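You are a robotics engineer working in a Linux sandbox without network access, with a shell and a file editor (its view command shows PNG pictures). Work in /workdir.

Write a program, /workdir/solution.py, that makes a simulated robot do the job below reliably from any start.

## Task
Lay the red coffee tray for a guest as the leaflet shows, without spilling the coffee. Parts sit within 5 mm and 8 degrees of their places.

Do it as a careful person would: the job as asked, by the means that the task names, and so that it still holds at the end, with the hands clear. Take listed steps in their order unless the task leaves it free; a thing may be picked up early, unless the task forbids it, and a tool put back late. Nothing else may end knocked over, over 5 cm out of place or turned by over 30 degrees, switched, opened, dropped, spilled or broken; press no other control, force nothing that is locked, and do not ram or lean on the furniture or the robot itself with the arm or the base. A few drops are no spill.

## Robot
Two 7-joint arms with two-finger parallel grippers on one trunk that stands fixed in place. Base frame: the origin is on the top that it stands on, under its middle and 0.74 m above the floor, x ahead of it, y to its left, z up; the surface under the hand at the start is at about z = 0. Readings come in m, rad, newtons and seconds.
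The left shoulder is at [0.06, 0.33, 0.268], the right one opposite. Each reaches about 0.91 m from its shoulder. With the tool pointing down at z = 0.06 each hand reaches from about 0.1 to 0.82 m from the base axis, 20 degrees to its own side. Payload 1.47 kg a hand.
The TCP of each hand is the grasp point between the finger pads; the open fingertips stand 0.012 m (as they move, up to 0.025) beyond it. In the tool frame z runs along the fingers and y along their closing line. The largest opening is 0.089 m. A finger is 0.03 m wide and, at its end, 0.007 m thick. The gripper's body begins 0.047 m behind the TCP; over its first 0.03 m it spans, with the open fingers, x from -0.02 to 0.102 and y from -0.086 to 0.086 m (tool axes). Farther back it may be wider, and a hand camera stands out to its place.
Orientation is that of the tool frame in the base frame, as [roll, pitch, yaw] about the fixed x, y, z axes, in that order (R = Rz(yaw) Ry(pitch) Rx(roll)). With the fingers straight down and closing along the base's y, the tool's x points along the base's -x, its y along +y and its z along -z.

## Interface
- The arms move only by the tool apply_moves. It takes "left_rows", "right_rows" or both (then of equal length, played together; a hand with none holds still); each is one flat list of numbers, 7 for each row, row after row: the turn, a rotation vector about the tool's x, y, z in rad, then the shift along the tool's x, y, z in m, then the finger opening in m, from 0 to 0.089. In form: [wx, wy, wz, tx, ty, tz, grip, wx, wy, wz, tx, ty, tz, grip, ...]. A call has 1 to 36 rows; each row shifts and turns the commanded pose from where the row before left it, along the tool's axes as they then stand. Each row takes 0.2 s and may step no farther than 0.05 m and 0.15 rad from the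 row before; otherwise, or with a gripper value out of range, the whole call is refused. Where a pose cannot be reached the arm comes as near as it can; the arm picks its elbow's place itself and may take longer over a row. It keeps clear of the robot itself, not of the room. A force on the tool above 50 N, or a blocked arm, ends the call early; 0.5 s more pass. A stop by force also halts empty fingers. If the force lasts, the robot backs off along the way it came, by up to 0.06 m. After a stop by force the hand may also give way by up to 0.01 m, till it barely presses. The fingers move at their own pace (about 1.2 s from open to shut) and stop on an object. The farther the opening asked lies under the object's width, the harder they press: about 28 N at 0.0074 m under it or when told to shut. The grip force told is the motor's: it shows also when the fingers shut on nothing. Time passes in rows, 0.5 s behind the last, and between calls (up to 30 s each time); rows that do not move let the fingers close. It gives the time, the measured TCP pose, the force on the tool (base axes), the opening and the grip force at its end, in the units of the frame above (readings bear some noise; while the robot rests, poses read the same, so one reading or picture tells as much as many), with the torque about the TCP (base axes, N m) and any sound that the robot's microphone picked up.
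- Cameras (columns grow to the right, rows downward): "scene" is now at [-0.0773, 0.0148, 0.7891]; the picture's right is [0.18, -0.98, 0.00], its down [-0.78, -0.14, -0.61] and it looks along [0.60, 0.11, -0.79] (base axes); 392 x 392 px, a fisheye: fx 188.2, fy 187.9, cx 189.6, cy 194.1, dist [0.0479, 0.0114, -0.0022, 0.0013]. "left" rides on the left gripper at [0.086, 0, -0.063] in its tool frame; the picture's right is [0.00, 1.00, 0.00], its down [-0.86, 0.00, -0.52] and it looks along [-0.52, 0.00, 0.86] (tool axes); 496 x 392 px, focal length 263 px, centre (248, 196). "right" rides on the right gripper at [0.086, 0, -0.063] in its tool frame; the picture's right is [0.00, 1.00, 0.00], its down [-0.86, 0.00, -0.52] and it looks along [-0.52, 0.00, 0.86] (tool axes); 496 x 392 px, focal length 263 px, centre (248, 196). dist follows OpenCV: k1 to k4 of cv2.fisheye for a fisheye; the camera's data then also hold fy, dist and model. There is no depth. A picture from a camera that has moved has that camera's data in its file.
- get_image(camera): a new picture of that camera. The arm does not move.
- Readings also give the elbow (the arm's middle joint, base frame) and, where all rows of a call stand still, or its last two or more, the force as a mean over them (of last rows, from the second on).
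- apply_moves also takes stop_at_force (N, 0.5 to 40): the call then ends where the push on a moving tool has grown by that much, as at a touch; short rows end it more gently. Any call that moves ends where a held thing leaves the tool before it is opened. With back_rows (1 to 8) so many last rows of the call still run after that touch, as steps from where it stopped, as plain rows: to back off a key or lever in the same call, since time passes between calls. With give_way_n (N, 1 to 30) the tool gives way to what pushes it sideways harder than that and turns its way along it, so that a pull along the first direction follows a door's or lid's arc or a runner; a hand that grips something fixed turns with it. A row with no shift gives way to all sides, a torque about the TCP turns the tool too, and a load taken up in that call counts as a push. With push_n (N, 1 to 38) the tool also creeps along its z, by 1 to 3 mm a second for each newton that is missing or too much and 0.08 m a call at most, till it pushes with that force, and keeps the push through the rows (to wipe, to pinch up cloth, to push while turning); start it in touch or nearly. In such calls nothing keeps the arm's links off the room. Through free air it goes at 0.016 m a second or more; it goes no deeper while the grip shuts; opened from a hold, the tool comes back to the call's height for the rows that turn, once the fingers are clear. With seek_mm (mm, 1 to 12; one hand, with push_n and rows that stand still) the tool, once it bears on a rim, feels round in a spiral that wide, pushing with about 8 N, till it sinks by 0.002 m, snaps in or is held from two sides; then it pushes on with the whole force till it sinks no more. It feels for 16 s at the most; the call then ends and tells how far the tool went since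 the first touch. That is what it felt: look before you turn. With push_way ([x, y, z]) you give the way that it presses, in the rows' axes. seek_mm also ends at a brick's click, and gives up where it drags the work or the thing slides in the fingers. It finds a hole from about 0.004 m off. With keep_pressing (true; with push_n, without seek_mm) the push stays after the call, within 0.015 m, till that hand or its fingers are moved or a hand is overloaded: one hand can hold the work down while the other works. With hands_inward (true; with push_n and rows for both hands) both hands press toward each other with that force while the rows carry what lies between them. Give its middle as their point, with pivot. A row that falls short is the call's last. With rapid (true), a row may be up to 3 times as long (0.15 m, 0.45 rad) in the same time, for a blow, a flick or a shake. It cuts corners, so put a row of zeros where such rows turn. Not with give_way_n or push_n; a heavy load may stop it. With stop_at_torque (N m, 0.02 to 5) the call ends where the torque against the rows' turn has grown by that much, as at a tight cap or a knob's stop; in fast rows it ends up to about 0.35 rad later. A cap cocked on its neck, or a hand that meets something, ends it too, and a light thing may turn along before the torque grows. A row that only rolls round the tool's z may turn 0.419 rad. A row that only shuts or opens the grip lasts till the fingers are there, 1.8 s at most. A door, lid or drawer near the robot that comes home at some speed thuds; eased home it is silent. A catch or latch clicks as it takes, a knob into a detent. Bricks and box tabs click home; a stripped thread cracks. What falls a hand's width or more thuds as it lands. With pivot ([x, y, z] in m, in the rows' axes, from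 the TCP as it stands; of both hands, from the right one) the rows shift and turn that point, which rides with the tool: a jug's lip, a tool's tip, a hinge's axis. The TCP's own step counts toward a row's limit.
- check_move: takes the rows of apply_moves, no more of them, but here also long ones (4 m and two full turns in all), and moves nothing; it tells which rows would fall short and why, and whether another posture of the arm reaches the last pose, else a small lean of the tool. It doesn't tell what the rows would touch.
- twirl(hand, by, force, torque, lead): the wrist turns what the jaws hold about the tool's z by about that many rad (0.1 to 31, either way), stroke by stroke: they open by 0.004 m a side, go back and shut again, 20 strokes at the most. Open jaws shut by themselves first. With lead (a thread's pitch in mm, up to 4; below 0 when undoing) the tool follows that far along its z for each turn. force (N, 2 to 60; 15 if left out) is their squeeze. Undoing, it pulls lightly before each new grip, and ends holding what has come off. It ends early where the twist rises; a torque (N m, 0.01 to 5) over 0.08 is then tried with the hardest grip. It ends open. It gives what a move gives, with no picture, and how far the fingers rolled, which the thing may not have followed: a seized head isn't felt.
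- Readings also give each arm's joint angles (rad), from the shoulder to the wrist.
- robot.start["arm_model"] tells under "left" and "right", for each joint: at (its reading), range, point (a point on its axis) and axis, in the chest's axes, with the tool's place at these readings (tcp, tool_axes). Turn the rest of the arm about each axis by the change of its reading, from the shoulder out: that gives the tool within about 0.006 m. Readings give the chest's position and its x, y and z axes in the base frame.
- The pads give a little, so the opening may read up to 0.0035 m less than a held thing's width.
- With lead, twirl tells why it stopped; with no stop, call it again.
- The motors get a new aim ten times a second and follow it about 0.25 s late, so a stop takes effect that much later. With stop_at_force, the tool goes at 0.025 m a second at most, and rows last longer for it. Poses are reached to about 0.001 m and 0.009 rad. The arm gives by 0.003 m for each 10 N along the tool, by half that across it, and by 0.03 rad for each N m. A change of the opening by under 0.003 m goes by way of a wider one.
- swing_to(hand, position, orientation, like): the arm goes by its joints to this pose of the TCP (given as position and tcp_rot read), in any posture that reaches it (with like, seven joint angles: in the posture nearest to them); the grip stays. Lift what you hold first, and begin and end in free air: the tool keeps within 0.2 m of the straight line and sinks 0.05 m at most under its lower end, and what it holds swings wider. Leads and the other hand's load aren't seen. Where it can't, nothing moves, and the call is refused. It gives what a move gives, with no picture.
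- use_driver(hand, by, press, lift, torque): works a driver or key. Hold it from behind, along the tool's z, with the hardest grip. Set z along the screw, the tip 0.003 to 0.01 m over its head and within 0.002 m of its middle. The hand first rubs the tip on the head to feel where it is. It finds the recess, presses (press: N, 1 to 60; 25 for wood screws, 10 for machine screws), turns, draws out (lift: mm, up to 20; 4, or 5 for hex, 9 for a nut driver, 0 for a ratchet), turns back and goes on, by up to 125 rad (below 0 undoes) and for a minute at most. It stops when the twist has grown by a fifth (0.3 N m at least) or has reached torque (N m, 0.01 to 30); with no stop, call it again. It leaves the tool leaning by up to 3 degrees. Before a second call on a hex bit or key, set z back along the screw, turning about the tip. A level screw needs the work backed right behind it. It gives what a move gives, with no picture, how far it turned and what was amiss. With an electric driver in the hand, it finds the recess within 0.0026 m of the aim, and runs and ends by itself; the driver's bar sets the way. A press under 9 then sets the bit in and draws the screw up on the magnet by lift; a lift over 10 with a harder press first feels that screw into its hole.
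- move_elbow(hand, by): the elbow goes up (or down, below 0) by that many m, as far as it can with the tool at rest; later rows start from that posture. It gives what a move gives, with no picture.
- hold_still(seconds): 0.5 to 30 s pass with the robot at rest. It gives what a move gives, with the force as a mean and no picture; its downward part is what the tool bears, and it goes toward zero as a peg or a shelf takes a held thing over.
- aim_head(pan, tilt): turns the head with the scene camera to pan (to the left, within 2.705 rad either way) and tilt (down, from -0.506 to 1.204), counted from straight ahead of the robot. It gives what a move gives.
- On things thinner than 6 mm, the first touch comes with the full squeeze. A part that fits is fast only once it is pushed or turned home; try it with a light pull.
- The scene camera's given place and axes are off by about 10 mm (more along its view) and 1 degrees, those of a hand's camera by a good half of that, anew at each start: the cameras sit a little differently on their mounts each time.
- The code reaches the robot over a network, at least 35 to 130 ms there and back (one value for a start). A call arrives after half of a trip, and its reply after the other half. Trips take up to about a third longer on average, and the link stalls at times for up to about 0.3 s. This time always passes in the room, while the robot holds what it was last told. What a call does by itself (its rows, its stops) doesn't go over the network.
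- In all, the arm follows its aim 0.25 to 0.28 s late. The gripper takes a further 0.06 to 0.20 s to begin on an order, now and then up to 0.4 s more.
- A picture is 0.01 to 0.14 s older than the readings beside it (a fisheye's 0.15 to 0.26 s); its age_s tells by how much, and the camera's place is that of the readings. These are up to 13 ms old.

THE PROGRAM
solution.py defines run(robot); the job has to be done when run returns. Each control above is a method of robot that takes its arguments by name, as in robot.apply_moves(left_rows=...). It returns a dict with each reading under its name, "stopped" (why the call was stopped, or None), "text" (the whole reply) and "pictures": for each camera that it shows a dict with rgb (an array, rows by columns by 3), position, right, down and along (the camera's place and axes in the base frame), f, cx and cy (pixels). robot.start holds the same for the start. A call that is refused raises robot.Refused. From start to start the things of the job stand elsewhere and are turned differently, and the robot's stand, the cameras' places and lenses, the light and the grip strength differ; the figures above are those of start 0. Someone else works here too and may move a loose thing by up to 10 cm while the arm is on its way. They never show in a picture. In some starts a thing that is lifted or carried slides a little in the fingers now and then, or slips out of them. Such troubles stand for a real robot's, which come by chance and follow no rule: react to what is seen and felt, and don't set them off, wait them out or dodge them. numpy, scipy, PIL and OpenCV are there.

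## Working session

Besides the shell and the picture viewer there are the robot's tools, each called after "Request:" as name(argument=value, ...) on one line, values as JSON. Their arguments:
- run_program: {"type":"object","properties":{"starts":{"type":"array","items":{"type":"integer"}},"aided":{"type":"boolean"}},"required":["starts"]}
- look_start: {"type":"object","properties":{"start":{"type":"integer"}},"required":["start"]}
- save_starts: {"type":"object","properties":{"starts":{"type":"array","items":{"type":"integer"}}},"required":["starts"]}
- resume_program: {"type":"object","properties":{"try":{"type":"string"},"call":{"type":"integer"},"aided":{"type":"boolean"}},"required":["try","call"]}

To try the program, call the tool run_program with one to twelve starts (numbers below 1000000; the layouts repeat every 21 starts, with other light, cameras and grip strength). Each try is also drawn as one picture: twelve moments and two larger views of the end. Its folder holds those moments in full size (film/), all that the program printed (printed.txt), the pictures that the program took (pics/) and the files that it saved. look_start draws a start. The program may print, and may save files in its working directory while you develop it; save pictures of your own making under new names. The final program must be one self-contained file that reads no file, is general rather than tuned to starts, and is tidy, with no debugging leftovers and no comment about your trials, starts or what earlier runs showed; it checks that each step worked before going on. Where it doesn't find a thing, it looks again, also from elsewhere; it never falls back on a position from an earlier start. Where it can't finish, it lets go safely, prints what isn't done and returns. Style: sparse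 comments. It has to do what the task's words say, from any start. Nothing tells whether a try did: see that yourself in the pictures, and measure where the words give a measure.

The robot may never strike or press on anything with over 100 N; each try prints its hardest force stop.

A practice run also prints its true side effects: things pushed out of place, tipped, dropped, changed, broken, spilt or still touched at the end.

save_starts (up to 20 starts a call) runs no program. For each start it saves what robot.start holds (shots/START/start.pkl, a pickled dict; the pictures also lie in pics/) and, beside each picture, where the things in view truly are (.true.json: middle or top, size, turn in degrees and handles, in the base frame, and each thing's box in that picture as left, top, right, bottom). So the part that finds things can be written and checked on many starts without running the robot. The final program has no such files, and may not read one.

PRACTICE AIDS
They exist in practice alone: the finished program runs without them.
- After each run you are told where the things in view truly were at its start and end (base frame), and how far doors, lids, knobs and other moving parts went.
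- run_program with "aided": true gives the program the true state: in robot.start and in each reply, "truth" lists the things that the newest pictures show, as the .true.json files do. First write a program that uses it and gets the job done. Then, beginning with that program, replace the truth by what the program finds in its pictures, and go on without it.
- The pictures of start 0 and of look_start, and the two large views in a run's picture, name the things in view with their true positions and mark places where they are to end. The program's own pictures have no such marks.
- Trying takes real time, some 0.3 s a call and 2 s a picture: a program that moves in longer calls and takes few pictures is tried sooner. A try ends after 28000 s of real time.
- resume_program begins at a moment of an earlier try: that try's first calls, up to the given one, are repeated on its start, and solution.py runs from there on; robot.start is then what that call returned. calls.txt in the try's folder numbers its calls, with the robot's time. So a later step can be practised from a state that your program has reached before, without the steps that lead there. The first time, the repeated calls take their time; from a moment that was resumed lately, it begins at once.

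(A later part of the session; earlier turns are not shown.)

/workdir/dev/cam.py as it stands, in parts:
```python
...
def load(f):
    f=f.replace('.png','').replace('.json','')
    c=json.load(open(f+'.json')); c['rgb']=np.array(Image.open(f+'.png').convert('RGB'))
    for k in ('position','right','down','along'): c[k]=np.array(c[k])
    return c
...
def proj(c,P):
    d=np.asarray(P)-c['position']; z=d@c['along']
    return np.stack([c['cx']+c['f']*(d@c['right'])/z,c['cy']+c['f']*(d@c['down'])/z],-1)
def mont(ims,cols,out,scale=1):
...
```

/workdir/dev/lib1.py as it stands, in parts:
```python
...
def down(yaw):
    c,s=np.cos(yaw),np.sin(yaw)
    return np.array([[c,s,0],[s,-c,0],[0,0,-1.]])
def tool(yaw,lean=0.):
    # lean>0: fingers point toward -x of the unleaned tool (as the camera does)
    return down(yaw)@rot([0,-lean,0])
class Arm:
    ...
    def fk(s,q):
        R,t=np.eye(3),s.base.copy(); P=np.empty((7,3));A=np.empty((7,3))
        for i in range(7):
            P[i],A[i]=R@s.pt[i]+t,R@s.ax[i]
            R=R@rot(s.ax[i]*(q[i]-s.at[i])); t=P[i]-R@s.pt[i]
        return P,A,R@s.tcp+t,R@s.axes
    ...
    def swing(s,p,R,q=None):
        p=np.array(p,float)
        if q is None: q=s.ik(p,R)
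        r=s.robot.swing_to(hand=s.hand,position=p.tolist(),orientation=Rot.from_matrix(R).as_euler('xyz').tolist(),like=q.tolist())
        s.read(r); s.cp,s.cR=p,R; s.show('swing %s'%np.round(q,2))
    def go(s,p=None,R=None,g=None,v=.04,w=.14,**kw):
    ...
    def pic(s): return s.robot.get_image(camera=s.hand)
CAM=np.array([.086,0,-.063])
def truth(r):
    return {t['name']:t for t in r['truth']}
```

```bash
cd /workdir/dev; head -c 5500 ../runs/005_start0/printed.txt; python3 -c "
from cam import *
import glob
fs=sorted(glob.glob('../runs/005_start0/pics/*t.png'))[2:]
print(fs)
ims=[load(f)['rgb'][::-1,::-1] for f in fs]
mont(ims[:12],4,'v.png',1)
"
```

```text
right swing [-0.46 -0.33  0.    2.17 -0.    1.3  -0.46] t 3.0 err [0.2 0.3 0. ] [ 0.002  0.003 -0.   ] q [-0.461 -0.332 -0.002  2.168  0.     1.309 -0.463] F [0.3 0.5 0.3] T [-0.01, -0.04, 0.02] w 0.0886 0.0 
t: 3.0
left_position: [0.3971, 0.2376, 0.3224]
left_tcp_rot: [-3.142, 0.0, 3.141]
left_wrist_force: [-0.2, 0.4, -0.2]
left_torque: [-0.02, 0.01, 0.02]
left_width: 0.0887
left_grasp_force: 0.0
left_joint angles: [0.627, -0.463, -0.284, 2.192, -0.127, 1.396, -2.749]
left_elbow: [-0.0044, 0.393, 0.5523]
right_position: [0.4002, -0.4997, 0.3]
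right_tcp_rot: [-3.14, 0.003, 0.0]
right_wrist_force: [0.3, 0.5, 0.3]
right_torque: [-0.01, -0.04, 0.02]
right_width: 0.0886
right_grasp_force: 0.0
right_joint angles: [-0.461, -0.332, -0.002, 2.168, 0.0, 1.309, -0.463]
right_elbow: [0.0186, -0.3077, 0.5597]
chest position: [0.0001, 0.0001, 0.268]
chest axes: [[1.0, 0.0, 0.0], [0.0, 1.0, 0.0], [0.0, 0.0, 1.0]]
head pan, tilt: [0.178, 0.913]
{'stopped': None, 'text': 'right hand would fall short: row 2 (row 2: the arm is stretched; short by 0.299 m and 0.0 rad; no clear posture reaches the last pose from here)', 'right hand would fall short': 'row 2 (row 2: the arm is stretched; short by 0.299 m and 0.0 rad; no clear posture reaches the last pose from here)', 'truth': [{'name': 'coffee tray', 'centre': [0.461, 0.087, 0.013], 'size': [0.2, 0.18, 0.026], 'yaw': 91.0, 'tilt': 0, 'foot_top_z': [0.0, 0.026]}, {'name': 'guest saucer', 'centre': [0.528, -0.272, 0.015], 'size': [0.13, 0.13, 0.02], 'yaw': 80.0, 'tilt': 0, 'foot_top_z': [0.005, 0.025]}, {'name': 'guest cup', 'centre': [0.374, -0.306, 0.04], 'size': [0.109, 0.084, 0.069], 'yaw': 16.0, 'tilt': 1, 'foot_top_z': [0.004, 0.075]}, {'name': 'little milk pot', 'centre': [0.346, 0.286, 0.029], 'size': [0.034, 0.034, 0.048], 'yaw': 0.0, 'tilt': 0, 'foot_top_z': [0.005, 0.053]}, {'name': 'little sugar pot', 'centre': [0.559, 0.262, 0.017], 'size': [0.034, 0.034, 0.034], 'yaw': -3.0, 'tilt': 0, 'foot_top_z': [0.0, 0.034]}, {'name': 'birch stirrer', 'centre': [0.464, 0.351, 0.02], 'size': [0.14, 0.006, 0.002], 'yaw': 89.0, 'tilt': 0, 'foot_top_z': [0.019, 0.021]}, {'name': 'sugar tray', 'centre': [0.409, 0.352, 0.013], 'size': [0.2, 0.2, 0.026], 'yaw': 89.0, 'tilt': 0, 'foot_top_z': [0.0, 0.026]}, {'name': 'coffee service leaflet', 'centre': [0.19, 0.011, 0.133], 'size': [0.42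, 0.193, 0.265], 'yaw': 93.0, 'tilt': 0, 'foot_top_z': [0.0, 0.265]}, {'name': 'china tray', 'centre': [0.467, -0.261, 0.006], 'size': [0.2, 0.28, 0.012], 'yaw': 80.0, 'tilt': 0, 'foot_top_z': [0.0, 0.012]}], 'pictures': {}}
left swing [0.67 0.62 0.   1.59 1.43 0.75 1.18] t 8.3 err [-0.1 -0.3  0.3] [ 0.002 -0.003 -0.   ] q [0.665 0.623 0.007 1.587 1.424 0.744 1.185] F [ 0.4 -0.5 -0.2] T [0.03, -0.02, -0.02] w 0.0887 0.0 
left go t 9.6 err [0.1 1.1 0.4] [ 0.002 -0.003 -0.001] q [0.66  0.801 0.084 1.56  1.588 0.66  0.958] F [-0.1 -0.1  0.3] T [-0.05, 0.03, -0.02] w 0.0887 0.0 
left go t 10.8 err [-0.2  1.1 -1. ] [ 0.003  0.001 -0.001] q [ 0.806  0.82  -0.026  1.449  1.295  0.599  1.337] F [ 0.2 -0.4  0.1] T [0.04, -0.04, 0.0] w 0.0887 0.0 
left go t 12.2 err [-1.4  1.   2.8] [ 0.002 -0.002  0.002] q [0.693 0.475 0.131 1.908 1.693 0.597 0.911] F [ 0.6 -0.1 -0.7] T [0.01, 0.0, 0.0] w 0.0887 0.0 
left go t 13.2 err [1.3 0.3 0.9] [ 0.001 -0.004  0.005] q [0.724 0.55  0.164 1.871 1.665 0.628 0.859] F [0.6 0.2 1. ] T [0.04, -0.03, -0.03] w 0.0887 0.1 
left go t 14.9 err [ 0.3  0.3 -1.4] [ 0.003 -0.002  0.005] q [0.648 0.237 0.101 1.927 1.335 0.777 1.248] F [-0.2  0.7 -0.4] T [0.03, -0.02, 0.03] w 0.0887 0.1 
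left swing [-0.46 -0.34  0.    2.17  0.    1.3  -0.46] t 18.4 err [ 0.2  0.  -0.1] [ 0.002 -0.004  0.002] q [-0.461 -0.337 -0.002  2.175  0.     1.302 -0.461] F [ 0.5 -0.2  0. ] T [-0.02, 0.03, -0.03] w 0.0887 0.1 
right swing [0.42 0.2  0.   2.13 1.4  0.92 0.99] t 20.8 err [0.2 0.6 0.3] [-0.002 -0.     0.003] q [0.377 0.208 0.045 2.122 1.391 0.911 0.99 ] F [ 0.3  0.  -0.3] T [0.01, 0.0, 0.01] w 0.0886 0.1 
right go t 22.2 err [ 1.2  0.5 -1.3] [0.    0.002 0.002] q [0.426 0.565 0.059 1.936 1.56  0.841 0.773] F [-0.5 -0.9  0. ] T [0.0, 0.02, 0.04] w 0.0886 0.1 
right go t 23.3 err [-0.8 -0.5 -0.3] [ 0.006 -0.002 -0.002] q [0.501 0.37  0.113 2.182 1.642 0.696 0.747] F [ 0.4 -0.7  1.3] T [0.0, 0.01, 0.03] w 0.0886 0.0 
right go t 24.7 err [1.4 0.6 0.9] [ 0.006 -0.     0.   ] q [0.613 0.518 0.178 1.957 1.656 0.562 0.852] F [ 0.4 -0.5  0.5] T [-0.01, -0.01, 0.0] w 0.0886 0.0 
right go t 26.4 err [-0.2  0.8 -0.6] [-0.002  0.003  0.002] q [0.665 0.869 0.15  1.429 1.538 0.541 1.066] F [-0.6 -0.1  1.1] T [0.05, 0.04, 0.01] w 0.0886 0.0 
right go t 27.8 err [ 0.7  1.2 -0.4] [-0.002  0.003  0.   ] q [0.773 0.838 0.197 1.485 1.621 0.464 1.002] F [0.3 0.1 0. ] T [-0.01, 0.0, 0.02] w 0.0886 0.1 
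right go t 30.0 err [2.  0.2 0.9] [-0.002 -0.001 -0.003] q [0.7   0.721 0.199 1.677 1.346 0.81  0.935] F [-0.1 -0.7  0. ] T [-0.03, -0.01, 0.02] w 0.0886 0.0 
right go t 31.7 err [ 2.3 -0.8  1.2] [-0.005 -0.    -0.005] q [0.611 0.414 0.148 1.737 1.171 1.007 1.197] F [-1.2 -0.5 -0.7] T [0.05, 0.04, 0.0] w 0.0886 0.1 
right swing [ 0.14 -0.24  0.    2.7  -0.15  0.34  0.27] t 34.0 err [-0.2  0.6  0.4] [-0.001 -0.002  0.   ] q [ 0.136 -0.239  0.012  2.698 -0.147  0.339  0.278] F [-1.1 -0.4 -0.4] T [-0.03, -0.03, -0.04] w 0.0886 0.0 
right go t 35.0 err [ 2.  -0.1  3.4] [-0.003 -0.003 -0.003] q [ 0.019  0.026  0.049  2.712 -0.506  0.059  0.569] F [ 0.3 -0.6  1.1] T [-0.01, 0.04, -0.01] w 0.0886 0.1 
right go t 36.8 err [-1.7['../runs/005_start0/pics/006_left.png', '../runs/005_start0/pics/008_left.png', '../runs/005_start0/pics/010_left.png', '../runs/005_start0/pics/012_left.png', '../runs/005_start0/pics/019_right.png', '../runs/005_start0/pics/021_right.png', '../runs/005_start0/pics/024_right.png', '../runs/005_start0/pics/026_right.png', '../runs/005_start0/pics/028_right.png', '../runs/005_start0/pics/031_right.png', '../runs/005_start0/pics/035_right.png', '../runs/005_start0/pics/041_right.png', '../runs/005_start0/pics/046_right.png']
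```

View /workdir/dev/v.png

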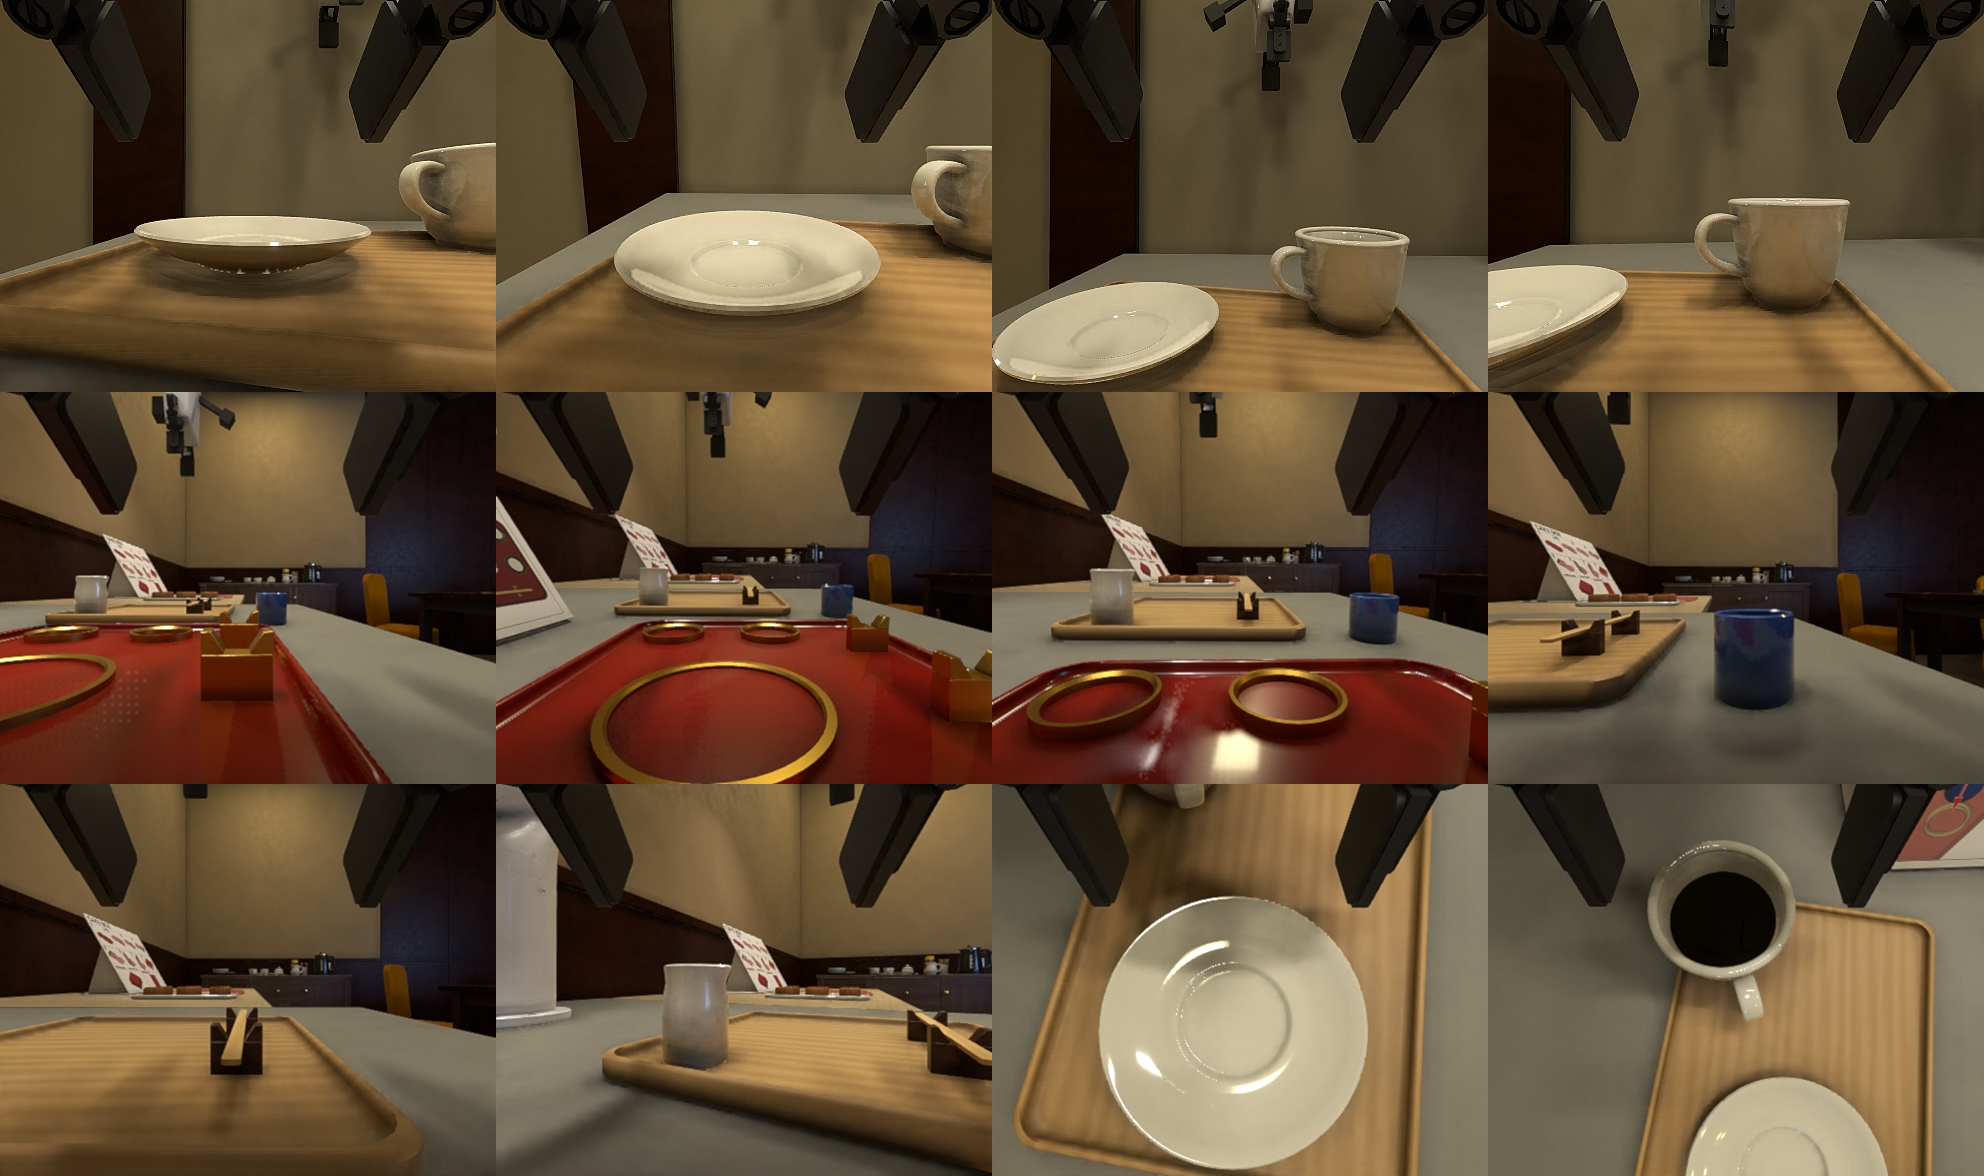

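```bash
cd /workdir; cat dev/lib1.py > solution.py; cat >> solution.py <<'E'
def run(robot):
    L,R=Arm(robot,'left'),Arm(robot,'right')
    def lf(A):
        t=truth(A.last).get('coffee service leaflet'); print('   leaflet',t and (t['centre'],t['yaw']))
    def lookat(A,cam,az,dn):
        Rt=tool(az+np.pi,np.radians(59-dn))
        return np.array(cam)-Rt@CAM,Rt
    R.swing(*lookat(R,[.46,.05,.3],2.3,10)); lf(R); R.pic()
    for q1 in (.3,0,-.2,-.45):
        q=np.array([q1,-.1,0,2.,0,1.25,-1.5]); _,_,p,Rr=L.fk(q)
        L.swing(p,Rr,q); R.pic(); robot.get_image(camera='scene'); L.go(); lf(L)
        if q1==0:
            R.swing(*lookat(R,[.3,.1,.5],2.3,40)); R.pic(); R.swing(*lookat(R,[.46,.05,.3],2.3,10))
    robot.aim_head(pan=1.3,tilt=1.0); robot.get_image(camera='scene')
    robot.aim_head(pan=-1.3,tilt=1.0); robot.get_image(camera='scene')
E
```

```text
(no output)
```

Request:
run_program(starts=[0], aided=true)

```text
start 0: the program crashed; ended at 5 s after 3 calls; force stops 0; side effects: none; picture: runs/006_start0/film.png
truly, at the start (base frame, m): coffee tray middle [0.461, 0.087, 0.013], turned 91.0 degrees; guest saucer middle [0.528, -0.272, 0.015], turned 80.0 degrees; guest cup middle [0.374, -0.306, 0.04], turned 16.0 degrees; little milk pot middle [0.346, 0.286, 0.029], turned 0.0 degrees; little sugar pot middle [0.559, 0.262, 0.017], turned -3.0 degrees; birch stirrer middle [0.464, 0.351, 0.02], turned 89.0 degrees; china tray middle [0.467, -0.261, 0.006], turned 80.0 degrees; sugar tray middle [0.409, 0.352, 0.013], turned 89.0 degrees; coffee service leaflet middle [0.19, 0.011, 0.133], turned 93.0 degrees
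truly, at the end (base frame, m): coffee tray middle [0.461, 0.087, 0.013], turned 91.0 degrees; guest saucer middle [0.528, -0.272, 0.015], turned 80.0 degrees; guest cup middle [0.374, -0.306, 0.04], turned 16.0 degrees; little milk pot middle [0.346, 0.286, 0.029], turned 0.0 degrees; little sugar pot middle [0.559, 0.262, 0.017], turned -3.0 degrees; birch stirrer middle [0.464, 0.351, 0.02], turned 89.0 degrees; coffee service leaflet middle [0.19, 0.011, 0.133], turned 93.0 degrees; sugar tray middle [0.409, 0.352, 0.013], turned 89.0 degrees
right swing [0.62 0.28 0.   1.6  0.86 1.44 1.26] t 4.9 err [ 0.3 -0.   0.2] [-0.     0.003 -0.001] q [0.621 0.283 0.002 1.602 0.859 1.443 1.267] F [0.3 0.5 0.3] T [-0.01, -0.04, 0.02] w 0.0886 0.0 
   leaflet ([0.19, 0.011, 0.133], 93.0)
Traceback (most recent call last):
  File "solution.py", line 84, in run
    L.swing(p,Rr,q); R.pic(); robot.get_image(camera='scene'); L.go(); lf(L)
    ~~~~~~~^^^^^^^^
  File "solution.py", line 55, in swing
    r=s.robot.swing_to(hand=s.hand,position=p.tolist(),orientation=Rot.from_matrix(R).as_euler('xyz').tolist(),like=q.tolist())
Refused: it found no way there; nothing moved
```

```bash
cd /workdir; sed -i 's/q=np.array(\[q1,-.1,0,2.,0,1.25,-1.5\])/q=np.array([q1,.1,0,1.3,0,1.4,-1.5])/; s/\[.46,.05,.3\],2.3,10/[.44,-.02,.29],2.3,10/g; s/\[.3,.1,.5\],2.3,40/[.3,.0,.5],2.2,35/' solution.py
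```

```text
(no output)
```

Request:
run_program(starts=[0], aided=true)

```text
start 0: the program ran to its end; ended at 24 s after 25 calls; force stops 0; side effects: none; picture: runs/007_start0/film.png
truly, at the start (base frame, m): coffee tray middle [0.461, 0.087, 0.013], turned 91.0 degrees; guest saucer middle [0.528, -0.272, 0.015], turned 80.0 degrees; guest cup middle [0.374, -0.306, 0.04], turned 16.0 degrees; little milk pot middle [0.346, 0.286, 0.029], turned 0.0 degrees; little sugar pot middle [0.559, 0.262, 0.017], turned -3.0 degrees; birch stirrer middle [0.464, 0.351, 0.02], turned 89.0 degrees; china tray middle [0.467, -0.261, 0.006], turned 80.0 degrees; sugar tray middle [0.409, 0.352, 0.013], turned 89.0 degrees; coffee service leaflet middle [0.19, 0.011, 0.133], turned 93.0 degrees
truly, at the end (base frame, m): coffee tray middle [0.461, 0.087, 0.013], turned 91.0 degrees; guest saucer middle [0.528, -0.272, 0.015], turned 80.0 degrees; guest cup middle [0.374, -0.306, 0.04], turned 16.0 degrees; little milk pot middle [0.346, 0.286, 0.029], turned 0.0 degrees; little sugar pot middle [0.559, 0.262, 0.017], turned -3.0 degrees; birch stirrer middle [0.464, 0.351, 0.02], turned 89.0 degrees; coffee service leaflet middle [0.191, 0.008, 0.133], turned 93.0 degrees; sugar tray middle [0.409, 0.352, 0.013], turned 89.0 degrees
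right swing [0.53 0.1  0.   1.85 0.84 1.46 1.16] t 5.6 err [-0.2  0.3 -0.5] [ 0.001 -0.001  0.004] q [ 0.607  0.105 -0.079  1.848  0.845  1.47   1.148] F [0.3 0.5 0.3] T [-0.01, -0.04, 0.02] w 0.0886 0.0 
   leaflet ([0.19, 0.011, 0.133], 93.0)
left swing [ 0.3  0.1  0.   1.3  0.   1.4 -1.5] t 7.8 err [0.6 0.1 0.3] [ 0.001  0.002 -0.001] q [ 0.267  0.105  0.037  1.293 -0.005  1.405 -1.499] F [ 0.4 -0.3 -1. ] T [-0.01, 0.0, 0.0] w 0.0887 0.0 
left go t 8.8 err [ 0.3  0.1 -0. ] [ 0.001  0.    -0.002] q [ 0.269  0.101  0.035  1.297 -0.003  1.401 -1.501] F [ 0.   0.4 -0.2] T [0.02, 0.0, 0.02] w 0.0887 0.0 
   leaflet ([0.19, 0.011, 0.133], 93.0)
left swing [ 0.   0.1  0.   1.3  0.   1.4 -1.5] t 9.9 err [-0.2  0.7 -0.1] [-0.007  0.002 -0.001] q [ 0.091  0.101 -0.106  1.299  0.021  1.401 -1.511] F [-0.1  0.1 -0.3] T [0.0, -0.03, -0.01] w 0.0887 0.0 
left go t 10.9 err [ 0.1  0.3 -0.3] [-0.002  0.    -0.002] q [ 0.093  0.101 -0.105  1.299  0.017  1.401 -1.511] F [0.3 0.2 0.1] T [-0.04, -0.01, 0.02] w 0.0887 0.1 
   leaflet ([0.19, 0.011, 0.133], 93.0)
right swing [ 0.95 -0.16  0.    1.58  0.4   1.58  1.92] t 13.3 err [-0.1  0.6 -1. ] [0.001 0.002 0.001] q [ 0.904 -0.155  0.04   1.583  0.405  1.578  1.915] F [-0.5  0.3  0.9] T [0.02, -0.02, 0.0] w 0.0886 0.0 
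right swing [0.53 0.1  0.   1.85 0.84 1.46 1.16] t 15.8 err [ 0.7 -0.2 -0.4] [-0.003  0.001  0.   ] q [0.508 0.105 0.026 1.847 0.834 1.466 1.161] F [0.2 0.  0.3] T [-0.03, -0.01, 0.01] w 0.0886 0.2 
left swing [-0.2  0.1  0.   1.3  0.   1.4 -1.5] t 17.0 err [-0.2  0.5 -0.3] [-0.001  0.002  0.002] q [-0.215  0.101  0.014  1.299 -0.002  1.401 -1.497] F [ 0.8 -0.8  0.3] T [0.02, 0.02, -0.03] w 0.0887 0.1 
left go t 17.9 err [-0.2  0.2 -0.2] [-0.001 -0.    -0.   ] q [-0.213  0.101  0.014  1.3   -0.002  1.401 -1.499] F [0.3 0.1 0. ] T [0.0, -0.02, -0.01] w 0.0887 0.0 
   leaflet ([0.19, 0.011, 0.133], 93.0)
left swing [-0.45  0.1   0.    1.3   0.    1.4  -1.5 ] t 19.0 err [-0.2  0.5  0.3] [-0.001  0.002 -0.002] q [-0.351  0.105 -0.112  1.293  0.016  1.405 -1.511] F [0.5 0.4 0.1] T [-0.02, 0.0, 0.01] w 0.0887 0.0 
left go t 19.9 err [-0.4  0.3 -0.2] [ 0.001  0.003 -0.002] q [-0.349  0.101 -0.112  1.299  0.012  1.403 -1.511] F [-0.1 -0.1 -0.7] T [-0.02, 0.02, -0.03] w 0.0887 0.2 
   leaflet ([0.191, 0.01, 0.133], 93.0)
```

```bash
cd /workdir/dev; python3 -c "
from cam import *
import glob
fs=sorted(glob.glob('../runs/007_start0/pics/*.png'))[3:]
print(fs)
r=[load(f)['rgb'][::-1,::-1] for f in fs if 'right' in f]
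s=[load(f)['rgb'] for f in fs if 'scene' in f]
mont([r[1],r[2],r[3],r[5],s[0],s[3],s[4],s[5]],4,'v.png',1)
"
```

```text
['../runs/007_start0/pics/003_right.png', '../runs/007_start0/pics/005_right.png', '../runs/007_start0/pics/006_scene.png', '../runs/007_start0/pics/009_right.png', '../runs/007_start0/pics/010_scene.png', '../runs/007_start0/pics/013_right.png', '../runs/007_start0/pics/017_right.png', '../runs/007_start0/pics/018_scene.png', '../runs/007_start0/pics/021_right.png', '../runs/007_start0/pics/022_scene.png', '../runs/007_start0/pics/025_scene.png', '../runs/007_start0/pics/027_scene.png']
```

View /workdir/dev/v.png

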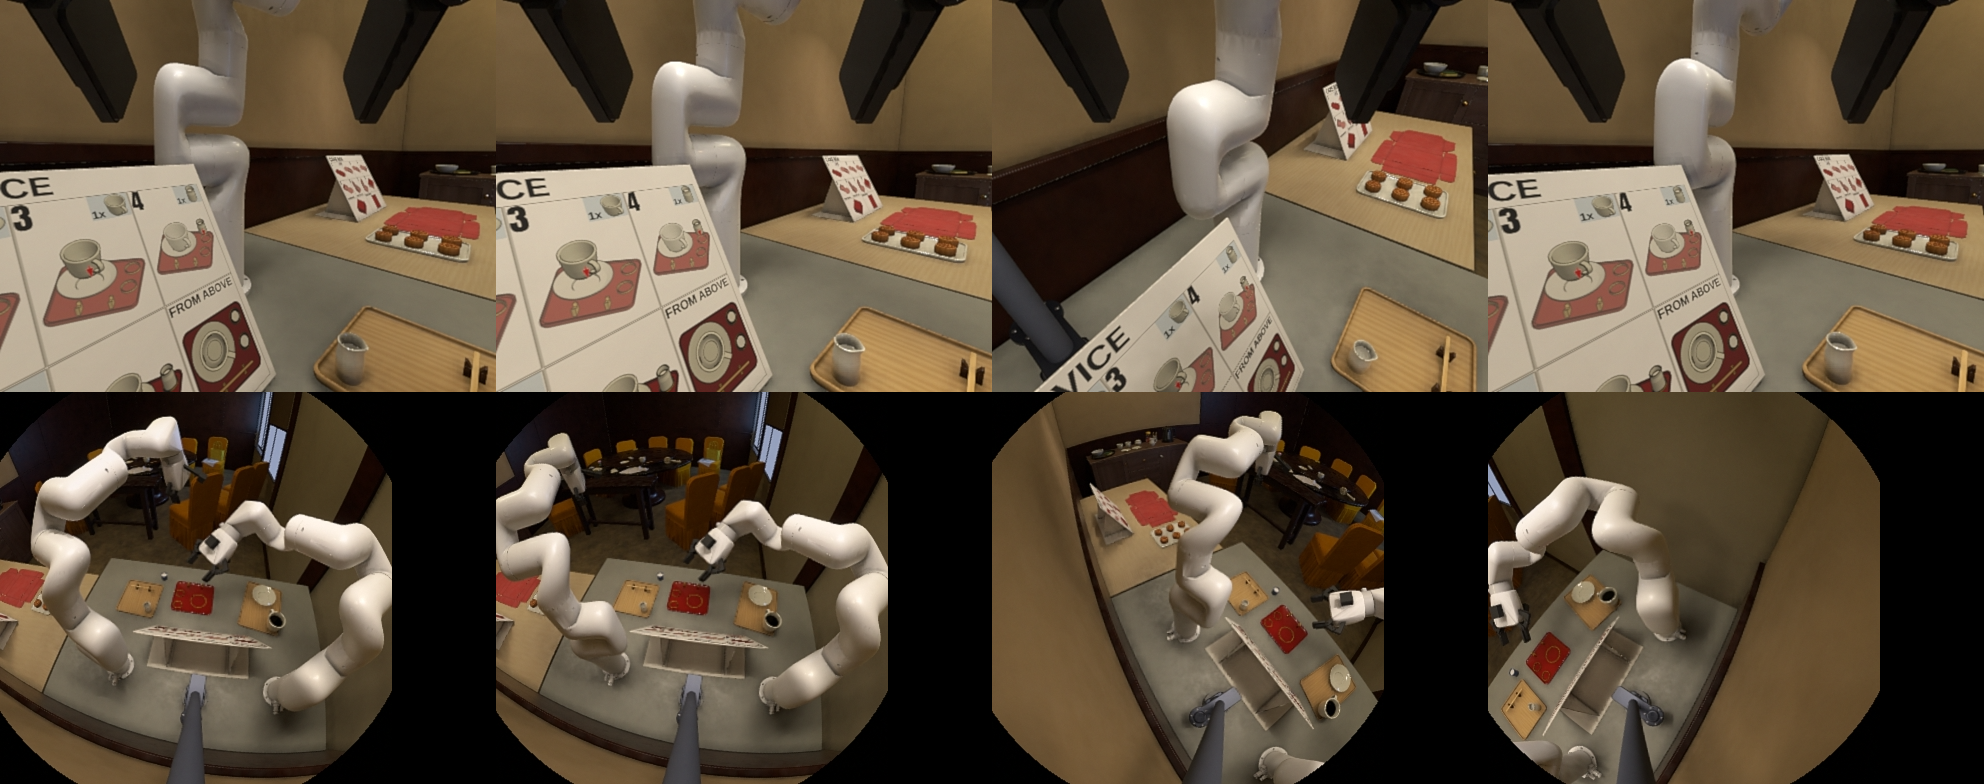

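```bash
cd /workdir/dev; python3 -c "
from cam import *
L=lambda n: load('../runs/005_start0/pics/'+n)['rgb'][::-1,::-1]
g=lambda im:(255*(im/255.)**.7).astype(np.uint8)
mont([g(L('006_left')[190:310,120:380]),g(L('012_left')[190:320,170:430]),g(L('019_right')[190:320,60:320]),g(L('031_right')[170:300,100:360])],2,'v.png',3.7)
"
```

```text
(no output)
```

View /workdir/dev/v.png

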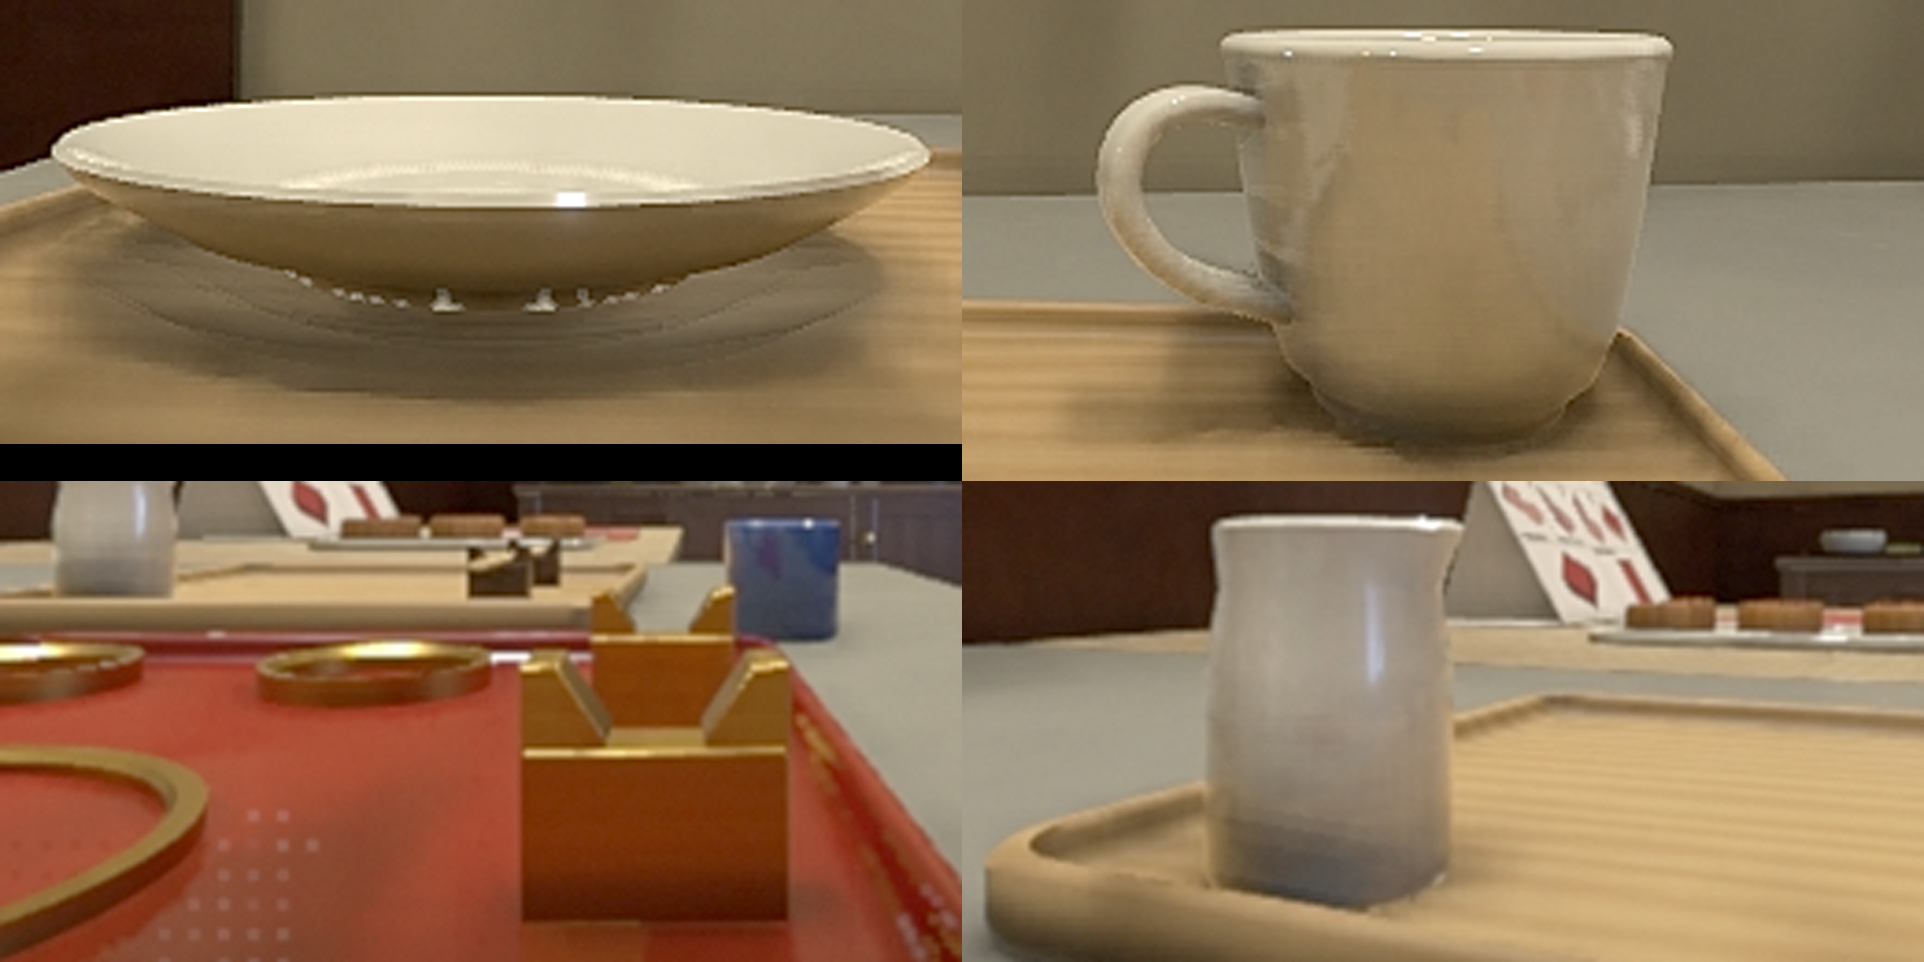

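```bash
cd /workdir/dev; cat >> cam.py <<'E'
def ortho(c,xy,yaw,z,half,res,img=None):
    n=int(round(half/res)); g=np.arange(-n,n+1)*res
    X,Y=np.meshgrid(g,-g); co,si=np.cos(yaw),np.sin(yaw)
    P=np.stack([xy[0]+co*X-si*Y,xy[1]+si*X+co*Y,np.full_like(X,z)],-1)
    uv=proj(c,P).astype(np.float32)
    return cv2.remap(c['rgb'] if img is None else img,uv[...,0]-.5,uv[...,1]-.5,cv2.INTER_CUBIC)
E
python3 -c "
from cam import *
c=load('../runs/005_start0/pics/046_right')
a=ortho(c,(.461,.087),np.radians(91),.009,.12,.00025)
c=load('../runs/005_start0/pics/041_right')
b=ortho(c,(.374,-.306),np.radians(16),.073,.12,.00025)
for im in (a,b):
  for k in range(0,961,80): im[k,::4]=255; im[::4,k]=255
mont([a,b],2,'v.png',1)
"
```

```text
(no output)
```

View /workdir/dev/v.png

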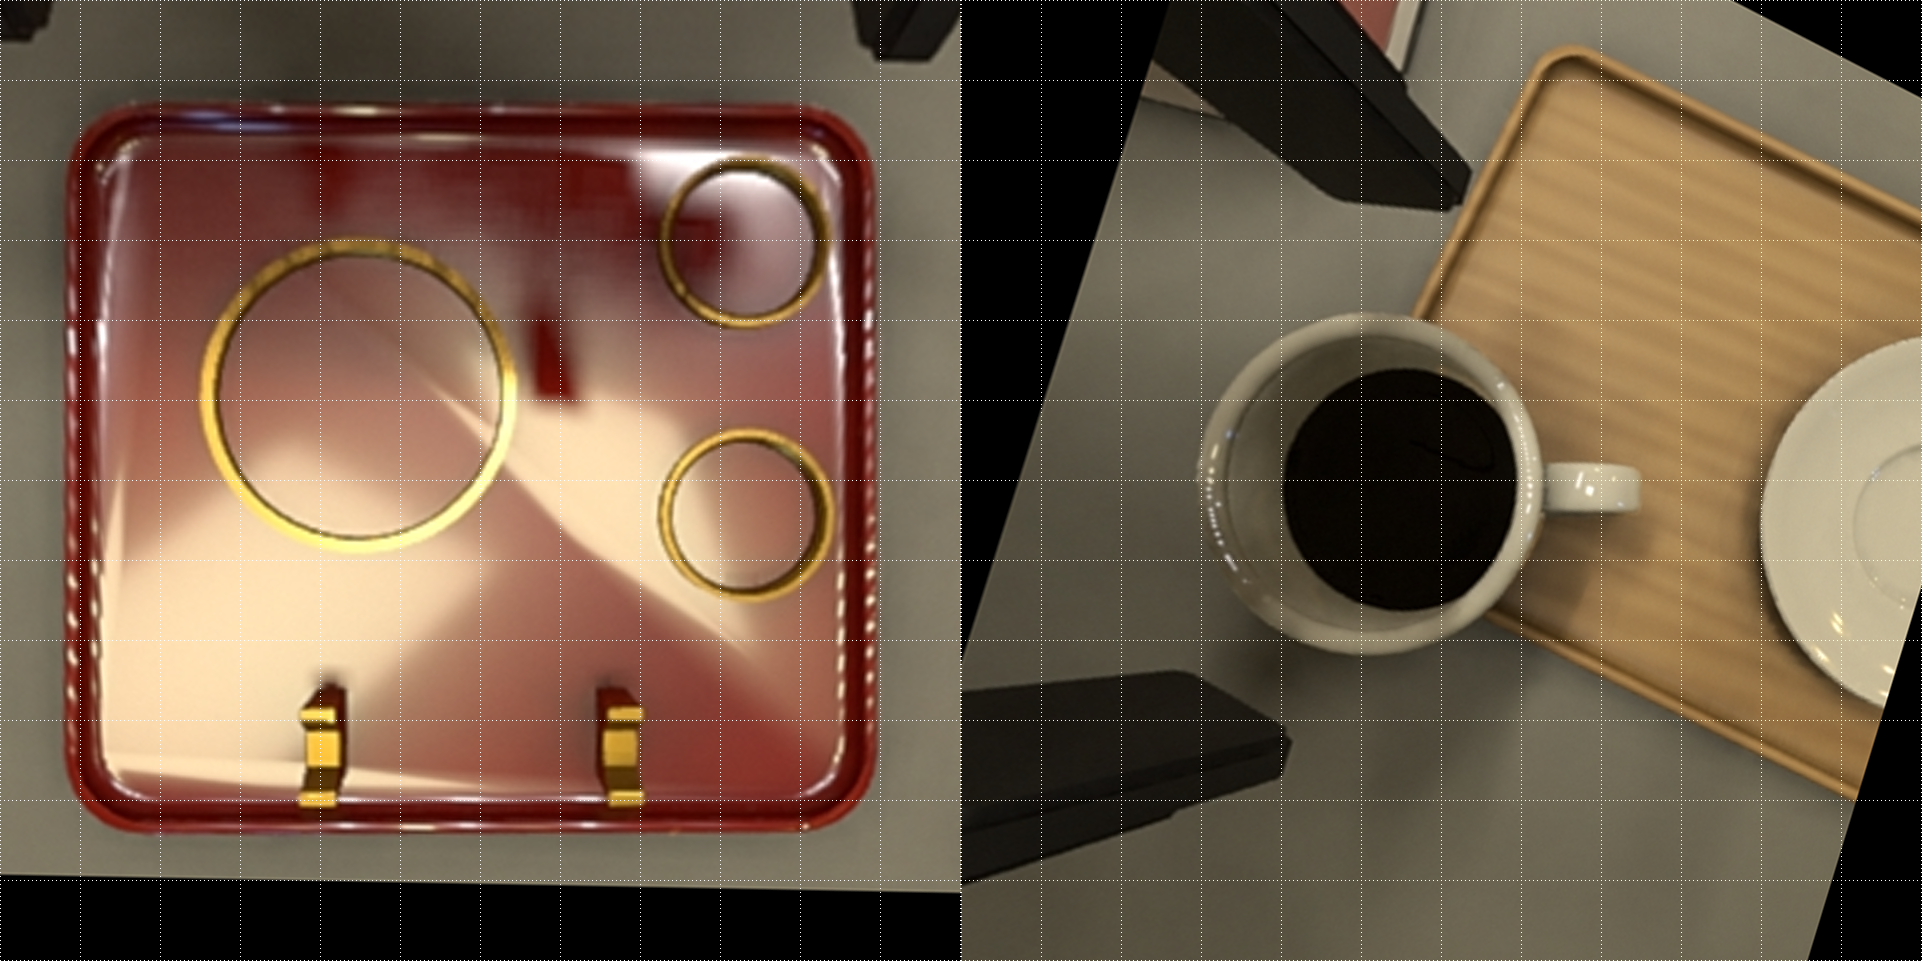

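```bash
cd /workdir; cat dev/lib1.py > solution.py; cat >> solution.py <<'E'
def run(robot):
    L,R=Arm(robot,'left'),Arm(robot,'right')
    def lookat(A,cam,az,dn):
        Rt=tool(az+np.pi,np.radians(59-dn))
        return np.array(cam)-Rt@CAM,Rt
    L.swing([.47,.15,.16],down(0))
    R.swing(*lookat(R,[.47,-.2,.2],np.pi/2,0)); R.pic()
    L.go(R=down(-np.pi/2)); R.pic()
    L.go(g=.045); R.pic()
    L.go(g=.02); R.pic()
    L.go(g=.0); R.pic()
    L.go(R=down(0)); R.pic()
E
```

```text
(no output)
```

Request:
run_program(starts=[0])

```text
start 0: the program ran to its end; ended at 19 s after 13 calls; force stops 0; side effects: none; picture: runs/008_start0/film.png
truly, at the start (base frame, m): coffee tray middle [0.461, 0.087, 0.013], turned 91.0 degrees; guest saucer middle [0.528, -0.272, 0.015], turned 80.0 degrees; guest cup middle [0.374, -0.306, 0.04], turned 16.0 degrees; little milk pot middle [0.346, 0.286, 0.029], turned 0.0 degrees; little sugar pot middle [0.559, 0.262, 0.017], turned -3.0 degrees; birch stirrer middle [0.464, 0.351, 0.02], turned 89.0 degrees; china tray middle [0.467, -0.261, 0.006], turned 80.0 degrees; sugar tray middle [0.409, 0.352, 0.013], turned 89.0 degrees; coffee service leaflet middle [0.19, 0.011, 0.133], turned 93.0 degrees
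truly, at the end (base frame, m): coffee tray middle [0.461, 0.087, 0.013], turned 91.0 degrees; guest saucer middle [0.528, -0.272, 0.015], turned 80.0 degrees; guest cup middle [0.374, -0.306, 0.04], turned 16.0 degrees; little milk pot middle [0.346, 0.286, 0.029], turned 0.0 degrees; little sugar pot middle [0.559, 0.262, 0.017], turned -3.0 degrees; birch stirrer middle [0.464, 0.351, 0.02], turned 89.0 degrees; sugar tray middle [0.409, 0.352, 0.013], turned 89.0 degrees; china tray middle [0.467, -0.261, 0.006], turned 80.0 degrees; coffee service leaflet middle [0.19, 0.011, 0.133], turned 93.0 degrees
left swing [0.41 0.01 0.   2.23 0.   0.9  0.41] t 4.3 err [-0.5  0.2 -0.7] [0.002 0.003 0.005] q [0.412 0.014 0.002 2.234 0.    0.897 0.419] F [ 0.3 -0.2  0. ] T [0.0, 0.0, 0.03] w 0.0887 0.0 
right swing [ 0.11 -0.06  0.    2.32  1.19  1.16  0.99] t 8.9 err [ 0.3 -0.2 -0.3] [ 0.    -0.001  0.   ] q [ 0.218 -0.056 -0.106  2.321  1.192  1.152  0.988] F [-0.3 -1.  -1.2] T [0.0, -0.01, 0.01] w 0.0886 0.1 
left go t 12.0 err [ 0.6 -0.3 -0.1] [ 0.002 -0.    -0.002] q [ 0.389  0.014  0.026  2.232 -0.003  0.895 -1.155] F [-0.6 -0.1 -0.1] T [0.02, 0.0, 0.02] w 0.0887 0.0 
left go t 13.7 err [ 0.6 -0.4 -0.1] [ 0.002 -0.    -0.   ] q [ 0.389  0.014  0.026  2.232 -0.003  0.895 -1.154] F [ 0.5  0.  -0.4] T [0.01, -0.03, -0.01] w 0.0456 0.1 
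left go t 14.9 err [ 0.6 -0.4 -0.1] [ 0.002 -0.    -0.   ] q [ 0.389  0.014  0.026  2.232 -0.003  0.895 -1.154] F [-0.1 -0.8  0. ] T [-0.01, 0.01, 0.01] w 0.0197 0.0 
left go t 16.2 err [ 0.6 -0.4 -0.1] [ 0.002 -0.    -0.   ] q [ 0.389  0.014  0.026  2.232 -0.003  0.895 -1.154] F [-0.2  0.4 -0.7] T [-0.03, 0.02, 0.01] w 0.0002 23.0 
left go t 19.3 err [-0.1  0.6 -0.5] [ 0.     0.003 -0.   ] q [0.386 0.014 0.028 2.232 0.002 0.897 0.412] F [-0.5  0.2  0.3] T [-0.02, 0.02, -0.03] w 0.0002 22.9
```

```bash
cd /workdir/dev; python3 -c "
from cam import *
import glob
fs=sorted(glob.glob('../runs/008_start0/pics/*right.png'))[1:]
ims=[]
for f in fs[:3]+fs[4:5]:
    c=load(f); g=np.arange(-240,241)*.0005
    X,Z=np.meshgrid(g,-np.arange(-80,521)*.0005+.22)
    Z=Z+.14
    P=np.stack([.47+X,np.full_like(X,.15),Z],-1); uv=proj(c,P).astype(np.float32)
    im=cv2.remap((255*(c['rgb']/255.)**.55).astype(np.uint8),uv[...,0]-.5,uv[...,1]-.5,cv2.INTER_CUBIC)
    for k in range(0,601,40): im[k,::4]=(0,255,0)
    for k in range(0,481,40): im[::4,k]=(0,255,0)
    im[480,:]=(255,0,0); im[:,240]=(255,0,0)
    ims.append(im)
mont(ims,4,'v.png',1)
"
```

```text
(no output)
```

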